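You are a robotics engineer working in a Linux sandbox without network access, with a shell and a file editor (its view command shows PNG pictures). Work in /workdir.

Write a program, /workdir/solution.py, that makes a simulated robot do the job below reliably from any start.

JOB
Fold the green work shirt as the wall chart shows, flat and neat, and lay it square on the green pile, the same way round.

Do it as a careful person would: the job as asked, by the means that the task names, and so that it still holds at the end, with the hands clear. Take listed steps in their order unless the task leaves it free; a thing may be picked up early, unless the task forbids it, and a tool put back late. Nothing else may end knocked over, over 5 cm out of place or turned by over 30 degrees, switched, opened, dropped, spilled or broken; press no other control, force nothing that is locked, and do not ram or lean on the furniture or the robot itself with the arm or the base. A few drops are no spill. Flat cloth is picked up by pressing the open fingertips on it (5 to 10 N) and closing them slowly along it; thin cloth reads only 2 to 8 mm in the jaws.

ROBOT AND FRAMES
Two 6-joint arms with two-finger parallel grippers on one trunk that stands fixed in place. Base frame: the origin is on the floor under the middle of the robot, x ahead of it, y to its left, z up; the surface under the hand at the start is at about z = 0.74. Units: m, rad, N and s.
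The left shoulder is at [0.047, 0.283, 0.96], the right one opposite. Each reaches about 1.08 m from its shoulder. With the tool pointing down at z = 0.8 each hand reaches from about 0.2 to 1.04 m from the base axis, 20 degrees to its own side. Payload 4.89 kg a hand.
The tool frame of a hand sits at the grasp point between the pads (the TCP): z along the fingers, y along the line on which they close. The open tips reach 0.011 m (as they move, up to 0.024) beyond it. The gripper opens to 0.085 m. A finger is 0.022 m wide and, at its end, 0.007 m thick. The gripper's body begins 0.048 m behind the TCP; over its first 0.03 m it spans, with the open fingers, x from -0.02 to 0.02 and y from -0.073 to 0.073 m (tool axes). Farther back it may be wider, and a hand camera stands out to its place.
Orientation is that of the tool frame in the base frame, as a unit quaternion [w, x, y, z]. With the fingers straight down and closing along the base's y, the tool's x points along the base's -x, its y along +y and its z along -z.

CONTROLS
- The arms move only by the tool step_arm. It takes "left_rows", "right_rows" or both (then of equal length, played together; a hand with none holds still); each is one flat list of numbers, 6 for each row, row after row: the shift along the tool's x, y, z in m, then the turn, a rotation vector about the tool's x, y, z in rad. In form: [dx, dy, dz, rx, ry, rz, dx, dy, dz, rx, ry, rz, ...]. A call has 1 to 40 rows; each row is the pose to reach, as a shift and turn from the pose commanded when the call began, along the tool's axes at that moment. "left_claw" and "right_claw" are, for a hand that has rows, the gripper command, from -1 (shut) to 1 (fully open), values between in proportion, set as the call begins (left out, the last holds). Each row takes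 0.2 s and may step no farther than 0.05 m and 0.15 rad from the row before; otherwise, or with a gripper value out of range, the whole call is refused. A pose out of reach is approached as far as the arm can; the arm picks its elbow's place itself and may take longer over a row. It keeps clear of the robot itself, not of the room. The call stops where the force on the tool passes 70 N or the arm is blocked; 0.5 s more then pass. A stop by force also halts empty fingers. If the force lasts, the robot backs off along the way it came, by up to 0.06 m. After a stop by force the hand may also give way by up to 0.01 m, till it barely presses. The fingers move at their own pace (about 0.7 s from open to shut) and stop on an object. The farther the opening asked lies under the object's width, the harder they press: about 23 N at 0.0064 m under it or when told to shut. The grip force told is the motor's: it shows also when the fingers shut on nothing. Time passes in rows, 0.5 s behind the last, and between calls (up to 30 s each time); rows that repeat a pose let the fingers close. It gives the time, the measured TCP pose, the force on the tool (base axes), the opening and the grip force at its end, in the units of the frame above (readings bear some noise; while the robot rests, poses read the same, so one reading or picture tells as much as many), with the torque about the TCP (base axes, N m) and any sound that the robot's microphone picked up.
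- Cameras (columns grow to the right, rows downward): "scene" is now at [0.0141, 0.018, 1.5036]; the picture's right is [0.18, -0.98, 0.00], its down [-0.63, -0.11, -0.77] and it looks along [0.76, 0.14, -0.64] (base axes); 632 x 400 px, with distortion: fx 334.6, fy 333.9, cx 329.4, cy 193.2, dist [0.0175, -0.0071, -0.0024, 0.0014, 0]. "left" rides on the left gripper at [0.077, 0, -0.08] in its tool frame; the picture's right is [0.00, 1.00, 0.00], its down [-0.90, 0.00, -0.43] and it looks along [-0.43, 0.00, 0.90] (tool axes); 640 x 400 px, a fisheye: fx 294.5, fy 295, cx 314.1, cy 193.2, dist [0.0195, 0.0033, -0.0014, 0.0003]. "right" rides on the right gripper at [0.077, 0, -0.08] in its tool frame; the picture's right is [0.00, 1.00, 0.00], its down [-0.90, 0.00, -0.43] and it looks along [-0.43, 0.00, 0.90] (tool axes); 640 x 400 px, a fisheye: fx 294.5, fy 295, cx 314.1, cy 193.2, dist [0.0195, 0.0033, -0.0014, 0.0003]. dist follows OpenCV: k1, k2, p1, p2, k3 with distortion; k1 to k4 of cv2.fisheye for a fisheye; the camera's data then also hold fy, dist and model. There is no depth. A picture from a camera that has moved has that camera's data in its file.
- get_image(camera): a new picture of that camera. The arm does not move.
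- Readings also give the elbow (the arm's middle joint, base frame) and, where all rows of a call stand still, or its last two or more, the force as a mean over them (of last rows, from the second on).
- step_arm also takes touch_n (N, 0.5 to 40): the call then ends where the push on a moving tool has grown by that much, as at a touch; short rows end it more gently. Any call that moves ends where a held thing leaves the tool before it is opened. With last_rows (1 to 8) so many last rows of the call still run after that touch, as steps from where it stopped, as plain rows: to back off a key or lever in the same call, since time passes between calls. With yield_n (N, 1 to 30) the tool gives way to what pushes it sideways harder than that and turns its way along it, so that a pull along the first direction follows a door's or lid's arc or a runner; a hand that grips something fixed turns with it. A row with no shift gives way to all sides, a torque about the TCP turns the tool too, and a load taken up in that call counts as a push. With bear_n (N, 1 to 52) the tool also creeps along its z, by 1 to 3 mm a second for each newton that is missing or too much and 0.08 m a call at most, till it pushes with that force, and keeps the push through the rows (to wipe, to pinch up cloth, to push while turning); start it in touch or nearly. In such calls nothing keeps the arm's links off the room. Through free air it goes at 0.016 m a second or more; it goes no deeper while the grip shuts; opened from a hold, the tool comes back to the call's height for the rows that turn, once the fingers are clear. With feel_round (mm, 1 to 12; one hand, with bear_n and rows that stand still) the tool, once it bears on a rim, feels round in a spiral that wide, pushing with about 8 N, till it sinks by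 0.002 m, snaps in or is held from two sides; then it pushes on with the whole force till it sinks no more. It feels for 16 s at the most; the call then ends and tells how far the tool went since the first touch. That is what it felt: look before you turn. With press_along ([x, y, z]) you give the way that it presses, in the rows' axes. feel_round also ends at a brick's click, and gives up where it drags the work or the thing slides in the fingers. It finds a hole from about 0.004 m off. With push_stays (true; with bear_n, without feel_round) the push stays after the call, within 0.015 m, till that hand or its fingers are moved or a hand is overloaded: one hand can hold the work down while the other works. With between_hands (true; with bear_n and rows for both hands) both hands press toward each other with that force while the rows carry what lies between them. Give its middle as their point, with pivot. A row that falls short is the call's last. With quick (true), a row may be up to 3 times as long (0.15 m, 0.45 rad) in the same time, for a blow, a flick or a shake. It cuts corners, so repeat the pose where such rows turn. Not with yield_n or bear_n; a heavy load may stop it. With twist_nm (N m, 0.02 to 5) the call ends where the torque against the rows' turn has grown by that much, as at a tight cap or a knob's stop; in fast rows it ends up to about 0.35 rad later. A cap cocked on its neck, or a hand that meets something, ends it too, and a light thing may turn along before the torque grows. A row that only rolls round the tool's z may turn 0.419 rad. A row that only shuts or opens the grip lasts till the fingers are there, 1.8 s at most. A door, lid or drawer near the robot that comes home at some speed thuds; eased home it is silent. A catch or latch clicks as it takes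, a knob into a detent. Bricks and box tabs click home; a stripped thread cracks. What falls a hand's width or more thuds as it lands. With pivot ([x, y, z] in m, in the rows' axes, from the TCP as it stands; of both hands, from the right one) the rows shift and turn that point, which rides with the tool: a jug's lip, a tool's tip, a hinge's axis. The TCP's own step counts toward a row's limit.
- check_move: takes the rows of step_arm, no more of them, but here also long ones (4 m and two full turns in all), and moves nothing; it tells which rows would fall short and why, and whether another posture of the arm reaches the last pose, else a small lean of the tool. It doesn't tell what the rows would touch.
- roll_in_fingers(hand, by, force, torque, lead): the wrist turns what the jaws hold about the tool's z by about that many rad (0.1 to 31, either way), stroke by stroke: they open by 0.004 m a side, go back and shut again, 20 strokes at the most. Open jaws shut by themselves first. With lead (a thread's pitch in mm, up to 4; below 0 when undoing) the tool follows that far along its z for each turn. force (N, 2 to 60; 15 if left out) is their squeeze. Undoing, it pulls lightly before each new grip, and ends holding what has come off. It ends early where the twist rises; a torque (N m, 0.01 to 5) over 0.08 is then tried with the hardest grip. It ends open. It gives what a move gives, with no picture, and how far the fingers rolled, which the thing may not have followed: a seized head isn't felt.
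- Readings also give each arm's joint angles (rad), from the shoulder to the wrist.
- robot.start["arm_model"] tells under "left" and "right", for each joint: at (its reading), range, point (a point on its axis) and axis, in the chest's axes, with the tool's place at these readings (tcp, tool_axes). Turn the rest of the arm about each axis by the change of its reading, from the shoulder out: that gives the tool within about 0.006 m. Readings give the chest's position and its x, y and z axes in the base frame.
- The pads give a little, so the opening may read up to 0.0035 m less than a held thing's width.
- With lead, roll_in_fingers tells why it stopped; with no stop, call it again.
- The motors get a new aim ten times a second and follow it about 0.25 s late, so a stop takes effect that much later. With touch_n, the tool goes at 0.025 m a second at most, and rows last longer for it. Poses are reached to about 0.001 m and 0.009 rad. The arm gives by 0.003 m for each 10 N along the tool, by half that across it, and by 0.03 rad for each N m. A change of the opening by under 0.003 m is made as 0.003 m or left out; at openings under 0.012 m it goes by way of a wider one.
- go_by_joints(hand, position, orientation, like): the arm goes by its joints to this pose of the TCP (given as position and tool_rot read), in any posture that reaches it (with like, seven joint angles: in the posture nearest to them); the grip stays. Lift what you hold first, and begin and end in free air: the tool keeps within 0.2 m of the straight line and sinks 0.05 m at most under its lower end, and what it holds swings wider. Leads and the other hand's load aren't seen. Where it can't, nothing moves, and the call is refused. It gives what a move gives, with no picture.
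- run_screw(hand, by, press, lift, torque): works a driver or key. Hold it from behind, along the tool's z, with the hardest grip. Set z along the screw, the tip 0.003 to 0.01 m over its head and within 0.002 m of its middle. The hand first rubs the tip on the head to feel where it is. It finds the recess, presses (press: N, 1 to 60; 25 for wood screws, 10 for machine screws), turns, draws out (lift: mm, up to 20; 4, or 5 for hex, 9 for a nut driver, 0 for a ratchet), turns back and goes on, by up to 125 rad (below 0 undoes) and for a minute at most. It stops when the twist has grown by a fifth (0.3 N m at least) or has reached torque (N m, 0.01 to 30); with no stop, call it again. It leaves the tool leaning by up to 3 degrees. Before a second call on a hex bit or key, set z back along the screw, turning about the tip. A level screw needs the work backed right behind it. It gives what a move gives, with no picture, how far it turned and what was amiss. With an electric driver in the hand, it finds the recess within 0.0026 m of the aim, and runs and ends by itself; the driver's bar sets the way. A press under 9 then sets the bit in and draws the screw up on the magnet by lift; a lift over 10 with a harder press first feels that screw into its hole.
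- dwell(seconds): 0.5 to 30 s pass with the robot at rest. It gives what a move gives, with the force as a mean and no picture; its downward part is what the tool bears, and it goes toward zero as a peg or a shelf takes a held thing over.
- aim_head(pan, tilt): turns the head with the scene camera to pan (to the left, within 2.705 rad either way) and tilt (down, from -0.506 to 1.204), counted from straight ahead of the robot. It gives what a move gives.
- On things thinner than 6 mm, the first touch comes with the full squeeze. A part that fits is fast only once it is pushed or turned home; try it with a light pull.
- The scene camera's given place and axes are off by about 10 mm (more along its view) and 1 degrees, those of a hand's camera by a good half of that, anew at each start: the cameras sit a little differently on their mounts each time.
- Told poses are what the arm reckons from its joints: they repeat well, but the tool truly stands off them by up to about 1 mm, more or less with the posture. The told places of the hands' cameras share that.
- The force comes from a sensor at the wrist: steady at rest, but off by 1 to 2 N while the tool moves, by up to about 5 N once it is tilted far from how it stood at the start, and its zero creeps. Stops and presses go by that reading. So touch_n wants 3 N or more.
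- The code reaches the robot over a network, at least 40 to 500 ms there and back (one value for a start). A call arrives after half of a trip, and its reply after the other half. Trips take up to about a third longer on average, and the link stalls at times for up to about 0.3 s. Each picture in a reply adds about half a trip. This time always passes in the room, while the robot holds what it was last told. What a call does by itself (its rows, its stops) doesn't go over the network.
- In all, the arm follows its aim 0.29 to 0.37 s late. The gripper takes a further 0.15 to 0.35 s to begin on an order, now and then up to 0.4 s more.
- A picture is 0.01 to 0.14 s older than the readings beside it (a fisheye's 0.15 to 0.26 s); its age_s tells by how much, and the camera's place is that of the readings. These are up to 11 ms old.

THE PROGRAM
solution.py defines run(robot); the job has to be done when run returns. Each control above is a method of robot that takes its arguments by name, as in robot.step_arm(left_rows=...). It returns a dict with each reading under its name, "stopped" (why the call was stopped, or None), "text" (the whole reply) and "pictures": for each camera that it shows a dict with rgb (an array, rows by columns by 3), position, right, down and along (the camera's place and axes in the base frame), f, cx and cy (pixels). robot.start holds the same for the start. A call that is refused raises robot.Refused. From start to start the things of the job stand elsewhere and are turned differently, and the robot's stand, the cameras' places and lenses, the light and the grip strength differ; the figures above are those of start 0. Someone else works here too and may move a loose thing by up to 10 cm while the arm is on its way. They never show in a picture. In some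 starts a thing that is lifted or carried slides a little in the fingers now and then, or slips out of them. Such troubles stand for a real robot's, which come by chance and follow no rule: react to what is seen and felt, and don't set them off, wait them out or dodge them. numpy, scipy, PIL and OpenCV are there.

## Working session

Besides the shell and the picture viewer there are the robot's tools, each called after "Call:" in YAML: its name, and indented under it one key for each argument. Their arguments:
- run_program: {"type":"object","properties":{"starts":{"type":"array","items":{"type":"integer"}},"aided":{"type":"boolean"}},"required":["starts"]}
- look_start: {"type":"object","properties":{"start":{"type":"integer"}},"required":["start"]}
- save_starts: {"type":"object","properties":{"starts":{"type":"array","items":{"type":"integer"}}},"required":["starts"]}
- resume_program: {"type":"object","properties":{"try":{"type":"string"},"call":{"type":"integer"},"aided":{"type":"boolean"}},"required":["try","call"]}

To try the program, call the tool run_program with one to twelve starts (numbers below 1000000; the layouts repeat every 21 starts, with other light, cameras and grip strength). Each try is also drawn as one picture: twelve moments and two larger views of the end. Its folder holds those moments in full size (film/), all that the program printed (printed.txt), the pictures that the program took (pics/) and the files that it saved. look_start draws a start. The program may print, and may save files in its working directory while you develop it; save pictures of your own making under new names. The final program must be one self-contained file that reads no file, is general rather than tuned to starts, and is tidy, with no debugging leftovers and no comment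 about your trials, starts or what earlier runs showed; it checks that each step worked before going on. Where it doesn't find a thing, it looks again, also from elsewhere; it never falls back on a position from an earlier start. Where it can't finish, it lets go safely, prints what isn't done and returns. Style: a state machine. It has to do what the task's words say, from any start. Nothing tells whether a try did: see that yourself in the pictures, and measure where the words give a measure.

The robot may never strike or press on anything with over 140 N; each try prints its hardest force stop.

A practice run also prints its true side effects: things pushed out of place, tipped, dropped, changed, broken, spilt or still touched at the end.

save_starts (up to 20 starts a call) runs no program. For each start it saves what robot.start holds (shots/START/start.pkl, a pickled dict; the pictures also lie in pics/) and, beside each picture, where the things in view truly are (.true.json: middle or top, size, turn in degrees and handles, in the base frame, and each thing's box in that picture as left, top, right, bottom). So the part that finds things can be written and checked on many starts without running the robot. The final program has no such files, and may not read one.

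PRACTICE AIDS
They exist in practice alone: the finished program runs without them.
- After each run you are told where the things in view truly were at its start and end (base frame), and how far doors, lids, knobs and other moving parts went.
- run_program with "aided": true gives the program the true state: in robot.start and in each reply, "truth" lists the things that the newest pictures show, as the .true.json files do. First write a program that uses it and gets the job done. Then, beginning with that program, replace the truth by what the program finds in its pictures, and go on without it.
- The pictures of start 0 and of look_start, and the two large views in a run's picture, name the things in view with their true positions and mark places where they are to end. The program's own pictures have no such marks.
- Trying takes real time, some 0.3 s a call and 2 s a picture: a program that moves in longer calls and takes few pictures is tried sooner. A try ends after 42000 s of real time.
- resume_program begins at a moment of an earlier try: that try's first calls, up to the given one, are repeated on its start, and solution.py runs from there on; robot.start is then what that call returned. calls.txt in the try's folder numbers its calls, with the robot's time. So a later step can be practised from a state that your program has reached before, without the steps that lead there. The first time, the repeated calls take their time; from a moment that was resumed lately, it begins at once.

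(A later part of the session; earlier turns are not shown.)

```bash
cd /workdir; sed -n 1,420p src/s4_states.py
```

```text
# ---------------------------------------------------------------- ways of the hands

QUARTER = np.pi / 2
CORNER_INSET, EDGE_INSET, SIDE_INSET = 0.021, 0.018, 0.028
LAY_SPEED = 0.25
NEAREST_X, LEFTMOST_HEM = 0.3, 0.35

# Where a hand looks from, as (shift, height); the later ones are for a second look.
VIEWPOINTS = (((0.0, 0.0), 0.42), ((-0.05, 0.04), 0.48), ((0.06, -0.03), 0.45))

# The sides: how much more the first is folded in at the hem than at the shoulder, the width aimed at, and the
# length that the second fold's bend takes up at each hand.
FIRST_RISE, STRIP_WIDTH, SIDE_LOSS = 0.052, 0.265, {LEFT: 0.005, RIGHT: 0.035}

# The hem: how high it is lifted, how far that draws the shirt along, how far it is carried over, and by how much
# the hands part to keep it taut.
HEM_LIFT, HEM_DRAWS, HEM_TRAVEL, HEM_SPREAD = 0.27, 0.11, 0.52, 0.023

# Laying the packet on the pile: where its fold lands along the pile, by how much the hands are turned against the
# packet's twist, and their way as (distance before its end, height, lean).
FOLD_LANDS, TURN_SKEW = -0.177, 0.04
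TURN_PATH = ((0.345, 0.326, 0.0), (0.275, 0.28, 0.0), (0.183, 0.22, 0.1), (0.097, 0.15, 0.3), (0.035, 0.08, 0.55),
             (0.0, 0.036, 0.7))

# Where the shirt is patted flat on the pile: along its middle line, and as (along, aside) by both hands.
MIDDLE_PATS = (-0.03, -0.085, -0.13)
SIDE_PATS = ((-0.03, 0.11), (-0.095, 0.118), (-0.12, 0.09), (-0.125, 0.118))


def vantage(hand, target, yaw=0.0, height=0.42):
    """An aim from which the hand's camera has a place in the middle of its clear field."""
    base, front = arm_base(hand)[:2], heading(yaw)
    place = base + unit(target - base) * np.clip(span(hand, target), 0.4, 0.76)
    ahead, aside = np.arctan(vec((target - place) @ front + 0.077, (target - place) @ left_of(front)) / (height + 0.1))
    return Aim(above(place, height), yaw, (ahead - 0.21) * front + aside / 2 * left_of(front))


class Hold:
    """Both hands on one edge of the cloth, the left one higher by rise. Its angle points from right to left."""

    def __init__(self, room, width, left_twist, right_twist, rise=0.0):
        self.room, self.width, self.twist = room, width, {LEFT: left_twist, RIGHT: right_twist}
        self.rise = {LEFT: rise, RIGHT: 0.0}

    def at(self, middle, height, angle=QUARTER, lean=(0.0, 0.0)):
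        half = np.sqrt(self.width ** 2 - self.rise[LEFT] ** 2) / 2 * heading(angle)
        places = {hand: middle + SIDE[hand] * half for hand in HANDS}
        return {hand: Aim(above(place, max(height + self.rise[hand], self.room.ground(place) + 0.022)),
                          angle + self.twist[hand], lean) for hand, place in places.items()}

    def lay(self, end, way, length, angle=QUARTER, floor=0.0, lean=0.0, drag=0.04, height=0.022):
        """Stops that lay a hanging sheet out along a way, trailing its lower edge by drag before it stays."""
        flat = length + 0.022 - height
        return [self.at(end - (flat + drag) * way, floor + length + 0.03, angle),
                self.at(end - (flat - 0.05) * way, floor + length - 0.03, angle),
                self.at(end - 0.4 * flat * way, floor + height + 0.44 * flat, angle),
                self.at(end - 0.05 * way, floor + height + 0.04, angle, -0.7 * lean * way),
                self.at(end, floor + height, angle, -lean * way)]


def fold_arc(room, grip, way, travel, top, end_height, lean):
    """Aims that carry a pinched edge over a fold, a given distance along a way."""
    aims = []
    for share in np.linspace(0, 1, 7)[1:]:
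        place = grip.position[:2] + way * travel / 2 * (1 - np.cos(np.pi * share))
        height = max(room.ground(place) + end_height, top * travel * np.sin(np.pi * share))
        aims.append(Aim(above(place, height), grip.yaw, -lean * way * share ** 1.5))
    return aims


# ---------------------------------------------------------------- the job

MOST_FAILURES, MOST_TIME = 6, 600


class Job:
    """The state machine. Each state is a method that returns the next one, or None when all is done."""

    def __init__(self, robot):
        self.robot, self.room, self.eyes = robot, Room(), Eyes(robot)
        self.arms = Arms(robot, self.room)
        self.shirt_at, self.packet, self.fold_to_shoulders, self.pile_home = None, None, None, None
        self.keeper, self.slides, self.failures = LEFT, 0, 0
        self.done, self.after_return, self.has_looked, self.viewpoint = False, None, False, 0

    def run(self, state):
        while state:
            self.has_looked = False
            try:
                state, self.viewpoint = state(), 0
            except (Trouble, Unlike, self.robot.Refused) as problem:
                print(f'{state.__name__}: {problem}')
                if isinstance(problem, Unlike) and self.has_looked and self.viewpoint + 1 < len(VIEWPOINTS):
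                    self.viewpoint += 1
                else:
                    self.failures, self.viewpoint = self.failures + 1, 0
                    state = self.recovery(state, problem)
        print('Done: the shirt lies folded on the pile.' if self.done else 'Not done: folding the shirt onto the pile.')
        if self.pile_is_away():
            print('Not done: putting the pile back in its place.')

    # -- helpers

    def spot(self, point, inward, inset, height=0.003, near=0.0):
        """A pinch at an inset from a tip or an edge, closing across the way into the cloth; deeper after a miss."""
        return Aim(above(point + (inset + 0.005 * self.arms.misses) * inward, height),
                   near + wrap(angle_of(inward) - near), level=True)

    def hanging(self, top, kind):
        """The depths under a point at which the head's camera sees a kind of surface, one for each small patch."""
        view, window = self.eyes.view('scene'), cells((-0.12, 0.1), (0.12, top[2] - TABLE), 0.005)
        points = (top + np.dstack([0 * window[..., 0], window * [1, -1]])).astype('f4')
        return window[opened(cv2.remap(view.kinds, *view.pixels(points), cv2.INTER_NEAREST) == kind, 1), 1]

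    def look(self, targets, inward=0.0):
        """Views of a place by each of these hands, turned inward by an angle; they first let go of what they hold."""
        self.has_looked, (shift, height) = True, VIEWPOINTS[self.viewpoint]
        stop = {hand: vantage(hand, target + shift, -SIDE[hand] * inward, height) for hand, target in targets.items()}
        if any(hand in self.arms.shut or self.arms.height(hand) < 0.15 for hand in stop):
            self.arms.let_go(list(stop), [stop])
        else:
            self.arms.half_turns.update(dict.fromkeys(stop, 0.0))
            self.arms.move([stop], rest=2, opening=PINCH_OPENING)
        return [self.eyes.view(hand) for hand in stop]

    def inspect(self):
        """The shirt's shape where it was last known to lie, seen by both hands."""
        views = self.look({hand: self.shirt_at + [0.0, 0.17 * SIDE[hand]] for hand in HANDS}, QUARTER)
        shape = Shape(views, self.room)
        self.shirt_at = shape.middle
        return shape

    def middle_of_strip(self):
        room = self.room
        return vec(max(room.front + 0.3, 0.55), np.clip(-0.06, room.right() + 0.17, room.left - 0.3))

    def hem_hold(self, width=0.42):
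        return Hold(self.room, width, -0.75 * np.pi, -0.25 * np.pi)

    # -- states

    def survey(self):
        """Calibrate the hand cameras and find the table, the pile and the shirt."""
        room, views = self.room, [self.eyes.first[hand] for hand in HANDS]
        for aside in (0.0, -0.08, 0.08):
            for stop in ({LEFT: Aim((0.46, 0.24 + aside, 1.16), 0.0, (-0.22, 0.0)),
                          RIGHT: Aim((0.52, -0.3 + aside, 1.18), 0.0, (-0.05, -0.1))},
                         {LEFT: Aim((0.6, 0.2 + aside, 1.12), -1.5),
                          RIGHT: Aim((0.6, -0.26 + aside, 1.12), 1.5, (0.0, -0.15))}):
                self.arms.move([stop], rest=3)
                views += [self.eyes.view(hand) for hand in HANDS]
            if calibrate(views, self.eyes.mounts) and find_room(views, room):
                room.pile = find_pile(views, cells((room.front, room.wall), (room.back, 0.3)))
            if room.pile:
                break
        else:
            raise Unlike('the pile is not in sight')
        find_clutter(views, room)
        self.shirt_at = Shape(views, room).middle
        self.robot.aim_head(pan=angle_of(self.middle_of_strip()), tilt=0.62)
        return self.take_heap

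    def doubled_hold(self):
        """The hold in which the shirt hangs doubled, and the stop at which it is stretched."""
        hold = Hold(self.room, 0.5, -1.1 * np.pi, 0.0)
        return hold, hold.at(vec(max(self.room.front + 0.18, 0.46), self.middle_of_strip()[1] + 0.03), 0.54)

    def take_heap(self):
        """The right hand takes the chest by its print, and the left hand the hem corner farthest from it."""
        shape = self.inspect()
        gear = shape.find_print(0.025)
        expect(gear is not None, 'the print does not show')
        tip, inward = shape.tip(lambda points: np.linalg.norm(points - gear.middle, axis=1), 0.03)
        away = unit(gear.middle - tip)
        rim = shape.tip(lambda points: points @ away)[0] - gear.middle
        chest = gear.middle + (rim / 2 if norm(rim) < 0.08 else 0.0)
        hang = self.doubled_hold()[1]
        corner = self.spot(tip - 0.008 * left_of(inward), heading(angle_of(inward) - 0.1), 0.015, 0.004, near=-1.0)
        self.arms.pinch({LEFT: corner, RIGHT: self.spot(chest, -away, 0.0, 0.012, near=2.0)},
                        [hang, {**hang, LEFT: self.hem_hold().at(self.middle_of_strip(), 0.7)[LEFT]}], 0.036)
        return self.lay_half_folded

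    def lay_doubled(self, least):
        """Stretch the shirt between the hands and lay it down, what hangs lowest nearest to the robot."""
        arms, room, (hold, hang) = self.arms, self.room, self.doubled_hold()
        low = min(arms.height(hand) for hand in HANDS)
        arms.move([{hand: arms.here(hand).shifted(0, 0, max(low + 0.15 - arms.height(hand), 0)) for hand in HANDS},
                   hang], 0.4, rest=2)
        hold.width = arms.stretch(0.82) - 0.005
        expect(hold.width > least, 'the hands do not hold the right places')
        y, height = (min(room.left - 0.09, 0.25), 0.022) if hold.width < 0.635 else (room.left + 0.03, 0.18)
        x = min(max(room.front + 0.08, 0.36) + 0.49 - height, farthest_x(LEFT, y, 1.0))
        arms.move(hold.lay(vec(x, y - hold.width / 2), vec(1.0, 0.0), 0.43, height=height), LAY_SPEED)

    def lay_half_folded(self):
        """Stretched from a hem corner to the chest or the collar, the shirt hangs with its other hem corner lowest."""
        self.lay_doubled(0.52)
        return self.take_second_corner

    def take_second_corner(self):
        arms, held = self.arms, self.arms.place(LEFT)
        shape = Shape(self.look({RIGHT: held + [arms.height(LEFT) - 0.32, -0.25]}), self.room)
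        tip, inward = shape.tip(lambda points: points @ heading(0.9 * np.pi))
        expect(0.35 < norm(tip - held) + arms.height(LEFT) < 0.56, 'the second hem corner has not come out')
        arms.pinch({RIGHT: self.spot(tip, inward, CORNER_INSET)}, [self.hem_hold().at(self.middle_of_strip(), 0.7)])
        return self.hang_by_hem

    def hang_by_hem(self):
        """Hung by both hem corners the shirt falls open; it is then laid chest up, hem toward the robot."""
        arms, hold, middle = self.arms, self.hem_hold(), self.middle_of_strip()
        line = arms.place(LEFT) - arms.place(RIGHT)
        between = (arms.place(LEFT) + arms.place(RIGHT)) / 2
        hold.width = min(hold.width, norm(line))
        lifted = hold.at((between + middle) / 2, 0.45, QUARTER + wrap(angle_of(line) - QUARTER) / 2)
        hold.width = 0.41
        arms.move([{hand: arms.here(hand).shifted(0, 0, 0.15) for hand in HANDS}, lifted, hold.at(middle, 0.76)],
                  0.4, rest=2)
        hold.width = arms.stretch(0.53)
        expect(0.4 < hold.width < 0.497, 'the hands do not hold the two hem corners')
        hold.width -= 0.005
        pale = self.hanging((arms.position[LEFT] + arms.position[RIGHT]) / 2, PALE)
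        if (abs(pale - PRINT_AT - 0.02) < 0.1).sum() > 64:
            return self.swap_hands
        stops = hold.lay(vec(NEAREST_X, middle[1]), vec(-1.0, 0.0), COLLAR_AT, drag=0.06, height=0.14)
        arms.move(stops[:1], 0.35)
        arms.move(stops[1:], LAY_SPEED)
        return self.take_shoulder

    def side_hold(self, width=0.58):
        """The hold by a hem corner and its shoulder, and where the hands' middle ends laying the shirt."""
        end = vec(max(self.room.front + 0.08, 0.39), min(self.room.left - 0.04, LEFTMOST_HEM) - width / 2)
        return Hold(self.room, width, -np.pi, 0.0, FIRST_RISE), end

    def take_shoulder(self):
        """The right hand moves from its corner to where the first side fold meets the shoulder."""
        arms, hem = self.arms, self.arms.place(LEFT)
        shape = Shape(self.look({RIGHT: hem + [0.46, -0.2]}), self.room)
        gear = shape.find_print(CLOTH_HEIGHT)
        expect(gear is not None, 'the chest does not show')
        up = heading(0.0 if gear.spin is None else gear.angle_near(0.0))
        left = left_of(up)
        collar = shape.tip(lambda points: points @ (up + 0.15 * left) - ((points - gear.middle) @ left < 0.0))[0]
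        rim = shape.outline[shape.free & ((shape.outline - collar) @ left > 0.02)]
        rim = rim[abs(np.linalg.norm(rim - collar, axis=1) - COLLAR_TO_FOLD) < 0.003]
        expect(len(rim) and norm(collar - gear.middle - (COLLAR_AT - PRINT_AT) * up - 0.07 * left) < 0.06,
               'the shoulder does not lie open')
        grip = self.spot(rim[np.argmax(rim @ up)], -up, EDGE_INSET, near=np.pi)
        hold, end = self.side_hold()
        stops = hold.lay(end, vec(-1.0, 0.0), 0.5)
        arms.pinch({RIGHT: grip}, [stops[0], stops[-1]])
        return self.lay_face_down

    def lay_face_down(self):
        """Hung by hem corner and shoulder, the shirt is laid chest down, and that side is folded in."""
        arms, (hold, end) = self.arms, self.side_hold()
        line = arms.place(LEFT) - arms.place(RIGHT)
        between, angle = (arms.place(LEFT) + arms.place(RIGHT)) / 2, np.pi + wrap(angle_of(line) - np.pi)
        hold.width = min(norm(line), 0.57)
        goal = vec(self.middle_of_strip()[0] + 0.08, end[1] - 0.01)
        arms.move([hold.at(between + (goal - between) * share, height, angle + (QUARTER - angle) * share)
                   for share, height in ((0.0, 0.12), (0.25, 0.38), (0.6, 0.54), (1.0, 0.56))], 0.4, rest=2)
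        hold, end = self.side_hold(arms.stretch(0.71) - 0.01)
        expect(0.57 < hold.width < 0.68, 'the hands do not hold hem corner and shoulder')
        across = vec(1.0, 0.0)
        stops = hold.lay(end, -across, 0.5, drag=0.02)
        for aim in (stop[LEFT] for stop in stops):
            aim.position[0] = min(aim.position[0], farthest_x(LEFT, aim.position[1], 1.0))
        shoulder, corner = stops[-1][RIGHT], stops[-1][LEFT]
        stops += [{RIGHT: shoulder, LEFT: Aim(above(corner.position[:2] + share * (FIRST_RISE + 0.01) * across, height),
                                              corner.yaw, -lean * across)}
                  for share, height, lean in ((0.65, 0.052, 0.4), (1.0, 0.022, 0.6))]
        arms.move(stops[:1], 0.35)
        arms.move(stops[1:], LAY_SPEED)
        self.shirt_at = end + [0.2, -0.02]
        return self.smooth_first_side

    def measure_from_hem(self, shape):
        """For a shirt with its hem to the left: the near hem corner and the ways to the collar and across."""
        corner = shape.tip(lambda points: points @ vec(-1.0, 1.0))[0]
        point, up = shape.edge(corner, vec(0.0, -1.0), vec(-1.0, 0.0), 0.05, 0.5)
        across = left_of(up)
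        hem = shape.profile(point, across, -up, 0.03, 0.25)
        expect(len(hem) >= 6, 'the hem is not in sight')
        return point - up * np.median(hem[:, 1]), up, across

    def smooth_first_side(self):
        """The left hand moves from the corner to the fold. Lifted by the fold, side and sleeve fall smooth."""
        arms, shoulder = self.arms, self.arms.place(RIGHT)
        shape = Shape(self.look({LEFT: self.shirt_at + [-0.05, 0.2]}, QUARTER), self.room)
        origin, up, across = self.measure_from_hem(shape)
        expect(0.275 < (shape.tip(lambda points: points @ (across - up))[0] - origin) @ across < 0.41,
               'the first side is not folded in')
        grip = self.spot(origin + 0.016 * up, across, 0.015, 0.0045).turned(-QUARTER)
        hem = grip.position[:2]
        end = vec(min(hem[0], shoulder[0]) - 0.02, (hem[1] + shoulder[1]) / 2)
        stops = Hold(self.room, norm(hem - shoulder), -np.pi, 0.0).lay(end, vec(-1.0, 0.0), 0.24, lean=0.5, drag=0.025)
        arms.pinch({LEFT: grip}, [stops[0], stops[-1]])
        arms.move([{hand: arms.here(hand).shifted(0.03, 0, 0.05) for hand in HANDS}, *stops], LAY_SPEED)
        arms.plan_stroke((vec(-0.05, 0.0, 0.0), 1.0))
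        return self.fold_second_side

    def fold_second_side(self):
        """The far hem corner and the far sleeve are carried over toward the robot."""
        shape = self.inspect()
        origin, up, across = self.measure_from_hem(shape)
        corner = shape.tip(lambda points: points @ (across - up))[0]
        sleeve = shape.tip(lambda points: points @ (across + 0.25 * up))
        gear = shape.find_print(CLOTH_HEIGHT)
        expect(0.305 < (corner - origin) @ across < 0.41 and 0.41 < (sleeve[0] - origin) @ across < 0.56
               and (gear is None or gear.spin is None), 'the shirt does not lie face down with one side in')
        grips = {LEFT: self.spot(corner + 0.014 * up, -across, 0.02, near=-np.pi).turned(QUARTER),
                 RIGHT: self.spot(*sleeve, 0.024, near=np.pi).turned(-QUARTER)}
        flaps = {hand: (grip.position[:2] - origin) @ across - STRIP_WIDTH for hand, grip in grips.items()}
        stops = as_stops({hand: fold_arc(self.room, grip, -across, 2 * flaps[hand] - SIDE_LOSS[hand], 0.38, 0.024, 0.6)
                          for hand, grip in grips.items()})
        self.arms.pinch(grips, stops[2::3])
        self.arms.move(stops, LAY_SPEED)
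        self.arms.plan_stroke((np.r_[-0.05 * across, 0.0], 1.0))
        self.shirt_at = origin + up * COLLAR_AT / 2 + across * STRIP_WIDTH / 2
        return self.fold_hem_up

    def hem_path(self, grips, up, drag):
        """Stops that carry the hem over. Lifting it first draws the whole shirt a given distance toward its hem."""
        paths = {}
        for hand, grip in grips.items():
            apart = (grip.position - grips[OTHER[hand]].position)[:2]
            taut = grip.shifted(*(unit(apart) * HEM_SPREAD / 2), 0)
            drawn = taut.shifted(*(-drag * up), 0)
            paths[hand] = [taut.shifted(0, 0, 0.015), Aim(drawn.position + [*(HEM_DRAWS * up), HEM_LIFT], grip.yaw),
                           *fold_arc(self.room, drawn, up, HEM_TRAVEL - apart @ up, 0.46, 0.032, 0.75)[2:]]
        return as_stops(paths)

    def fold_hem_up(self):
        """Both hem corners are carried over to the shoulders, as far from the pile as the arms allow."""
        arms, shape = self.arms, self.inspect()
        origin, up, across = self.measure_from_hem(shape)
        widths = shape.profile(origin, up, across, 0.03, 0.45)[:, 1]
        expect(len(widths) >= 20 and np.percentile(abs(widths - STRIP_WIDTH), 90) < 0.035,
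               'the sides are not folded to width')
        up = unit(up + shape.edge(origin, up, across, 0.03, 0.5)[1])
        across = left_of(up)
        corners = [self.spot(shape.tip(lambda points: points @ (sign * across - up))[0] - sign * SIDE_INSET * across,
                             up, 0.0225, 0.005).turned(QUARTER) for sign in (-1, 1)]
        hem = origin + across * STRIP_WIDTH / 2
        self.packet = Box(hem + up * (COLLAR_AT - FOLDED_LENGTH / 2), angle_of(up), FOLDED_LENGTH, STRIP_WIDTH)
        wanted = max(self.lack_of_room(), 1.15 * (span(LEFT, hem + HEM_TRAVEL * up) - 0.98), HEM_DRAWS)
        plans = []
        for grips in (dict(zip(HANDS, corners)), dict(zip(HANDS, corners[::-1]))):
            for drag in np.arange(wanted, 0.06, -0.025):
                stops = self.hem_path(grips, up, drag)
                plans.append((arms.choose_half_turns([grips, stops[1], stops[-1]])[0] - 4 * drag, grips, stops, drag))
        _, grips, stops, drag = min(plans, key=lambda plan: plan[0])
        arms.pinch(grips, [stops[1], stops[-1]], 0.055)
        arms.move(stops, LAY_SPEED)
        arms.plan_stroke((np.r_[0.045 * up, -0.011], 0.3), (np.r_[0.07 * up, -0.003], 0.0))
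        self.shirt_at = self.packet.at(-drag, 0.0)
        return self.measure_packet

    def find_pile_again(self, views):
        """The pile may have been moved; keep the newer sight of it if it is a clear one."""
        pile = self.room.pile
        gear = find_print(views, cells(pile.middle - 0.22, pile.middle + 0.22), pile.gear.height)
        if gear and gear.spin is not None:
            self.room.pile = pile.following(gear)

    def measure_packet(self):
        """Find the packet by its folded edge, and see whether both hands can lay it on the pile."""
        room = self.room
        views = self.look({LEFT: self.shirt_at + [0.0, 0.12],
                           RIGHT: (self.shirt_at + [0.0, -0.25] + room.pile.middle) / 2}, QUARTER)
        self.find_pile_again(views)
        shape = Shape(views, room)
        corner = shape.tip(lambda points: points @ vec(-1.0, 1.0))[0]
        point, across = shape.edge(corner, vec(1.0, 0.0), vec(0.0, 1.0), 0.03, 0.24)
        up = -left_of(across)
        sides = [shape.profile(point, up, sign * across, 0.02, 0.14)[:, 1] for sign in (-1, 1)]
        expect(min(len(side) for side in sides) >= 5, 'the packet is not in sight')
        near, far = -np.median(sides[0]), np.median(sides[1])
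        expect(abs(far - near - STRIP_WIDTH) < 0.035, 'the packet is not of the right width')
        self.shirt_at = point + across * (near + far) / 2 + up * FOLDED_LENGTH / 2
        self.packet = Box(self.shirt_at, angle_of(up), FOLDED_LENGTH, far - near)
        if self.lack_of_room() > 0.025:
            return self.make_room
        if norm(self.shift_into_reach()) > 0.025:
            return self.fetch_pile
        rims = [shape.profile(self.packet.at(-FOLDED_LENGTH / 2, sign * (self.packet.width / 2 - SIDE_INSET)),
                              across, up, -0.01, 0.011)[:, 1] for sign in (-1, 1)]
        expect(all(len(rim) and 0.31 < np.median(rim) < 0.38 for rim in rims), 'the shoulders do not lie flat')
        self.fold_to_shoulders = np.mean([np.median(rim) for rim in rims])
        return self.turn_over

    def shift_into_reach(self):
        """How far the pile must be slid, sideways and then toward the robot, for the left hand to reach over it."""
        room, pile = self.room, self.room.pile
        place, steps = pile.at(pile.length / 2, pile.width / 2 - 0.03), np.arange(0.0, 0.5, 0.005)
        shift = vec(0.0, 0.0)
        for way, most in ((pile.across, room.left - 0.43 - room.right()),
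                          (-pile.along, pile.middle[0] - pile.length / 2 - max(room.front - 0.09, 0.345))):
            if span(LEFT, place + shift) > 1.02:
                needed = next((step for step in steps if span(LEFT, place + shift + step * way) < 0.98), most)
                shift += max(min(needed, most), 0.0) * way
        return shift

    def lack_of_room(self):
        """How far the packet must go to the left to lie clear of the pile, once that is within reach."""
        pile_edge = self.room.right() + self.shift_into_reach()[1]
        corners = self.packet.corners()[:, 1]
        return min(pile_edge + 0.05 - corners.min(), self.room.left - 0.035 - corners.max())

    def folded_edge(self, inset):
        """Pinches across the packet's folded edge, at an inset from its sides, and the hold that they make."""
        packet = self.packet
        grips = {hand: self.spot(packet.at(-packet.length / 2, -SIDE[hand] * (packet.width / 2 - inset)), packet.along,
                                 0.012, 0.01, near=-QUARTER).turned(SIDE[hand] * QUARTER) for hand in HANDS}
        return grips, Hold(self.room, packet.width - 2 * inset, -np.pi, -2 * np.pi)

    def make_room(self):
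        """The packet is drawn to the left by its folded edge."""
```

```bash
cd /workdir; sed -n 420,900p src/s4_states.py
```

```text
        """The packet is drawn to the left by its folded edge."""
        packet, (grips, hold) = self.packet, self.folded_edge(0.04)
        start, lack = packet.at(0.012 - packet.length / 2, 0.0), self.lack_of_room()
        stops = [hold.at(start, 0.03, packet.angle + 3 * QUARTER),
                 hold.at(start + [0.0, lack - 0.015], 0.024, np.pi, (0.0, -0.5))]
        self.arms.pinch(grips, stops[1:])
        self.arms.move(stops, 0.2)
        self.arms.plan_stroke((vec(0.0, 0.04, 0.008), 1.0))
        self.shirt_at = packet.middle + [0.0, lack]
        return self.measure_packet

    def slide_pile(self, shift, lean):
        """The right hand's open fingers push the pile square to one side, as far as the shift goes that way."""
        arms, pile = self.arms, self.room.pile
        expect(self.slides < 8, 'the pile does not go where it is pushed')
        self.slides += 1
        way, size = max(((sign * way, size) for way, size in ((pile.along, pile.length), (pile.across, pile.width))
                         for sign in (-1, 1)), key=lambda side: side[0] @ shift)
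        touch, travel = pile.middle - (size / 2 + 0.011) * way, float(way @ shift)

        def at(distance, height):
            return {RIGHT: Aim(above(touch + distance * way, height), angle_of(way), lean * way, level=True)}
        arms.move([{LEFT: vantage(LEFT, vec(0.55, 0.35), -QUARTER)}])
        _, short, arms.half_turns = arms.choose_half_turns([at(-0.02, -0.002), at(travel, -0.002)])
        expect(short < 0.02, 'the side of the pile is out of reach')
        arms.move([at(0.0, 0.16), at(-0.02, 0.07), at(-0.02, -0.002)], 0.35, opening=FULL_OPENING)
        self.room.pile = pile.following(Print(pile.gear.middle + travel * way, pile.gear.height, pile.gear.spin))
        arms.move([at(distance, -0.002) for distance in np.linspace(0, travel, 2 + int(travel / 0.06))], 0.1)
        arms.move([at(travel - 0.02, 0.004), at(travel - 0.03, 0.16)], 0.25, opening=FULL_OPENING)

    def fetch_pile(self):
        if self.pile_home is None:
            self.pile_home = self.room.pile.middle
        self.slide_pile(self.shift_into_reach(), 0.0)
        return self.measure_packet

    def turn_over(self):
        """Lifted by shoulders and hem together, the packet is laid on the pile chest up, its fold first."""
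        arms, pile, packet = self.arms, self.room.pile, self.packet
        bite = np.clip(2 * self.fold_to_shoulders - COLLAR_AT + 0.041, 0.06, 0.09)
        opening, hanging = min(bite + 0.002, FULL_OPENING), self.fold_to_shoulders - bite
        start, half = packet.at(hanging + opening / 2 - packet.length / 2, 0.0), packet.width / 2 - SIDE_INSET
        grips = {hand: Aim(above(start - SIDE[hand] * half * packet.across, 0.005), packet.angle + QUARTER,
                           -0.1 * packet.along, level=True) for hand in HANDS}
        hold, angle = Hold(self.room, 2 * half + 0.005, -np.pi, -np.pi), packet.angle + 3 * QUARTER
        down = [hold.at(pile.at(FOLD_LANDS + hanging - back, 0.0), pile.gear.height + height,
                        pile.angle + QUARTER - TURN_SKEW, -lean * pile.along) for back, height, lean in TURN_PATH]
        over = start - 0.26 * packet.along
        lift = [hold.at(start - 0.03 * packet.along, 0.12, angle), hold.at(over, 0.39, angle),
                hold.at((over + pile.at(-0.18, 0.0)) / 2, 0.4, (angle + pile.angle + QUARTER) / 2), down[0]]
        arms.pinch(grips, [lift[1], down[0], down[-1]], opening)
        arms.move(lift, 0.3, rest=2)
        arms.move(down[1:], 0.2)
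        arms.plan_stroke((np.r_[(bite + 0.006) * pile.along, -0.012], 0.0))
        return self.draw_collar

    def print_on_pile(self):
        """The print of the shirt that lies on the pile, and the views of it."""
        pile, views = self.room.pile, self.look_at_pile()
        gear = find_print(views, cells(pile.middle - 0.3, pile.middle + 0.3), pile.gear.height + 0.02)
        expect(gear and gear.spin is not None, 'the chest does not lie flat on top')
        return gear, views

    def draw_collar(self):
        """Set on the neck, the fingertips slide it over the pile's collar, which gives the shirt its full length."""
        arms, pile, (gear, _) = self.arms, self.room.pile, self.print_on_pile()
        along = heading(gear.angle_near(pile.angle))
        neck = gear.middle + PRINT_TO_NECK * along
        goal = pile.gear.middle + PRINT_TO_NECK * pile.along
        shift = np.clip(pile.local(goal) - pile.local(neck), [0.0, -0.02], [0.06, 0.02])
        if shift[0] > 0.008:
            spot = Aim(above(neck - EDGE_INSET * along, pile.gear.height + 0.008), pile.angle, level=True)
            arms.set_down({RIGHT: spot}, opening=0.07)
            arms.press([RIGHT], 5.0, 6, pile.at(shift[0] + 0.004, shift[1]) - pile.middle)
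        return self.smooth_chest

    def smooth_chest(self):
        """The fold is springy where the sides lie doubled, so it is patted flat there."""
        pile = self.room.pile
        self.arms.pat([{RIGHT: Aim(above(pile.at(along, 0.0), pile.gear.height + 0.02), pile.angle, level=True)}
                       for along in MIDDLE_PATS])
        self.arms.pat([{hand: Aim(above(pile.at(along, aside * SIDE[hand]), pile.gear.height + 0.017),
                                  pile.angle - SIDE[hand] * QUARTER, level=True) for hand in HANDS}
                       for along, aside in SIDE_PATS])
        return self.check

    def look_at_pile(self):
        middle = self.room.pile.middle
        return self.look({LEFT: middle + [-0.05, 0.3], RIGHT: middle})

    def check(self):
        """The print must lie flat and in the middle on top of the pile, and no cloth may hang out."""
        pile, (gear, views) = self.room.pile, self.print_on_pile()
        grid = cells(pile.middle - 0.3, pile.middle + 0.3)
        on_table = (grid[..., 0] > self.room.front + 0.025) & (grid[..., 1] > self.room.wall + 0.025)
        out = footprint(views, grid, gear.height) & on_table & ~pile.covers(grid, 0.025)
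        off = pile.local(gear.middle) - pile.local(pile.gear.middle)
        expect(abs(off).max() < 0.04 and out.sum() * CELL ** 2 < 0.0015, 'the shirt does not lie square on the pile')
        pile.gear, self.done, self.after_return = gear, True, None
        return self.return_pile

    def pile_is_away(self):
        return self.pile_home is not None and norm(self.pile_home - self.room.pile.middle) > 0.025

    def return_pile(self):
        """If the pile has been slid, it goes back to its place."""
        if not self.pile_is_away():
            return self.after_return
        self.slide_pile(self.pile_home - self.room.pile.middle, 0.5)
        self.find_pile_again(self.look_at_pile())
        return self.return_pile

    # -- when something goes wrong

    def recovery(self, state, problem):
        """The state to go on with after a problem."""
        arms, held = self.arms, [hand for hand in HANDS if self.arms.holds(hand)]
        arms.strokes.clear()
        if state == self.survey or self.failures > MOST_FAILURES + 2:
            return None
        if self.failures > MOST_FAILURES or state == self.clear_up:
            return self.give_up
        if state in (self.make_room, self.fetch_pile, self.turn_over):
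            state = self.measure_packet
        if state in (self.draw_collar, self.smooth_chest):
            state = self.check
        if isinstance(problem, Missed) and arms.misses <= 2:
            return state
        if not isinstance(problem, Unlike) and not arms.shut and state in (
                self.fold_second_side, self.fold_hem_up, self.measure_packet, self.check, self.return_pile):
            return state
        arms.misses = 0
        if state == self.return_pile:
            return None
        if arms.state['time'] > MOST_TIME:
            return self.give_up
        if state == self.check or self.pile_is_away():
            self.after_return = self.take_packet if state == self.check else self.take_any
            return self.clear_up
        if not held or state in (self.take_heap, self.take_any, self.take_second_corner):
            self.shirt_at = self.middle_of_strip()
            return self.take_any
        if RIGHT in held and state in (self.hang_by_hem, self.swap_hands, self.fold_hem_up):
            return self.hand_over
        if state != self.lay_diagonal or self.keeper not in held:
            self.keeper = held[0]
        return self.take_tail

    def aside(self, hand):
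        """A stop that takes a hand out of the other's way."""
        return {hand: Aim(above((0.5, self.middle_of_strip()[1] + 0.42 * SIDE[hand]), 0.42), -SIDE[hand] * QUARTER)}

    def hang_from(self, hand):
        """The other hand lets go, and the shirt is hung from this one alone."""
        arms = self.arms
        arms.let_go([OTHER[hand]], [self.aside(OTHER[hand])])
        lifted = arms.here(hand).shifted(0, 0, max(0.3 - arms.height(hand), 0))
        arms.move([{hand: lifted}, self.hung(hand)], 0.4, rest=2)

    def hung(self, hand):
        return {hand: Aim(above(self.middle_of_strip() + [0.0, 0.04 * SIDE[hand]], 0.82), -SIDE[hand] * QUARTER)}

    def put_down(self, hand):
        """Lay the shirt down in the free strip, the held point at its near left."""
        self.hang_from(hand)
        middle = self.shirt_at = self.middle_of_strip()
        way = (((0.15, -0.02), 0.75), ((0.1, 0.0), 0.3), ((-0.18, 0.1), 0.03))
        self.arms.move([{hand: Aim(above(middle + shift, height), -SIDE[hand] * QUARTER)} for shift, height in way],
                       LAY_SPEED)

    def hand_over(self):
        """The right hand lays its hem corner down for the left hand to take."""
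        self.put_down(RIGHT)
        return self.take_any

    def take_any(self):
        """Begin afresh: the left hand takes the shirt by the tip that points its way."""
        shape, nearest = self.inspect(), max(self.room.front + 0.015, 0.25)
        tip, inward = shape.tip(lambda points: points @ heading(0.87 * np.pi) - (points[:, 0] < nearest), 0.03)
        self.arms.move([self.aside(RIGHT)])
        self.arms.pinch({LEFT: self.spot(tip, inward, CORNER_INSET, 0.005, near=-1.0)},
                        [self.hung(LEFT), {LEFT: self.hem_hold().at(self.middle_of_strip(), 0.7)[LEFT]}])
        self.keeper = LEFT
        return self.take_tail

    def take_packet(self):
        """Begin afresh with a badly folded shirt that lies on or next to the pile."""
        pile = self.room.pile
        chest = self.spot(pile.at(0.04, 0.03), vec(0.0, 1.0), 0.0, pile.gear.height + 0.012)
        self.arms.move([self.aside(LEFT)])
        self.arms.pinch({RIGHT: chest}, [self.hung(RIGHT)])
        self.keeper = RIGHT
        return self.take_tail

    def take_tail(self):
        """What hangs lowest from one hand is a hem corner or a sleeve: it is trailed out on the table."""
        arms, hand = self.arms, self.keeper
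        expect(arms.state['time'] < MOST_TIME, 'the shirt does not come open')
        self.hang_from(hand)
        length = self.hanging(arms.position[hand], GREEN).max(initial=0.4)
        start = vec(max(self.room.front + 0.04, 0.36), self.middle_of_strip()[1] - 0.04 * SIDE[hand])
        end = start + [0.34, 0.17 * SIDE[hand]]
        arms.move([{hand: Aim(above(start, min(length + 0.03, 0.8)), -SIDE[hand] * QUARTER)}], 0.35)
        arms.move([{hand: Aim(above(end, length - 0.27), -SIDE[hand] * QUARTER)}], LAY_SPEED)
        return self.pinch_tail

    def pinch_tail(self):
        """The free hand takes the tail. After two rounds the hands hold a hem corner and the opposite sleeve."""
        arms, hand, kept = self.arms, OTHER[self.keeper], self.arms.place(self.keeper)
        way = unit(vec(-2.0, SIDE[hand]))
        tip, inward = Shape(self.look({hand: kept + 0.33 * way}), self.room).tip(lambda points: points @ way)
        long = arms.height(self.keeper) > 0.39
        arms.pinch({hand: self.spot(tip, inward, CORNER_INSET, 0.004, near=-SIDE[hand])},
                   [self.doubled_hold()[1] if long else self.hung(hand)])
        self.keeper = hand
        return self.lay_diagonal if long else self.take_tail

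    def lay_diagonal(self):
        self.lay_doubled(0.68)
        return self.take_collar

    def take_collar(self):
        """With the diagonal laid down, the tip on the near right is the collar, if the left hand has the hem."""
        arms = self.arms
        shape = Shape(self.look({RIGHT: arms.place(LEFT) + [-0.22, -0.5]}), self.room)
        tip, inward = shape.tip(lambda points: points @ heading(-0.886 * np.pi))
        arms.pinch({RIGHT: self.spot(tip, inward, CORNER_INSET, 0.004, near=1.0)}, [self.doubled_hold()[1]])
        return self.lay_half_folded

    def swap_hands(self):
        """The chest faces the robot: the hem is laid down lengthwise, so that the hands can change corners."""
        hold, middle = self.hem_hold(), self.middle_of_strip()
        self.shirt_at = middle = vec(max(self.room.front + 0.29, 0.56), middle[1])
        self.arms.move([hold.at(middle + [0.0, -0.05], 0.7, 0.0)], 0.3)
        self.arms.move([hold.at(middle + [0.0, -0.07], 0.24, 0.0), hold.at(middle + [0.0, 0.15], 0.03, 0.0)], LAY_SPEED)
        return self.take_hem

    def take_hem(self):
        shape = self.inspect()
        self.arms.pinch({hand: self.spot(*shape.tip(lambda points: points @ vec(-0.6 * SIDE[hand], 1.0)), CORNER_INSET,
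                                         near=-1.0 if hand == LEFT else 4.0) for hand in HANDS},
                        [self.hem_hold().at(self.middle_of_strip(), 0.7)])
        return self.hang_by_hem

    def clear_up(self):
        """Set down what is held and take the hands away."""
        for hand in HANDS:
            if self.arms.holds(hand) and self.arms.height(hand) > 0.1:
                self.put_down(hand)
                break
        self.arms.let_go(HANDS)
        return self.return_pile

    def give_up(self):
        self.after_return = None
        return self.clear_up


def run(robot):
    job = Job(robot)
    job.run(job.survey)
```

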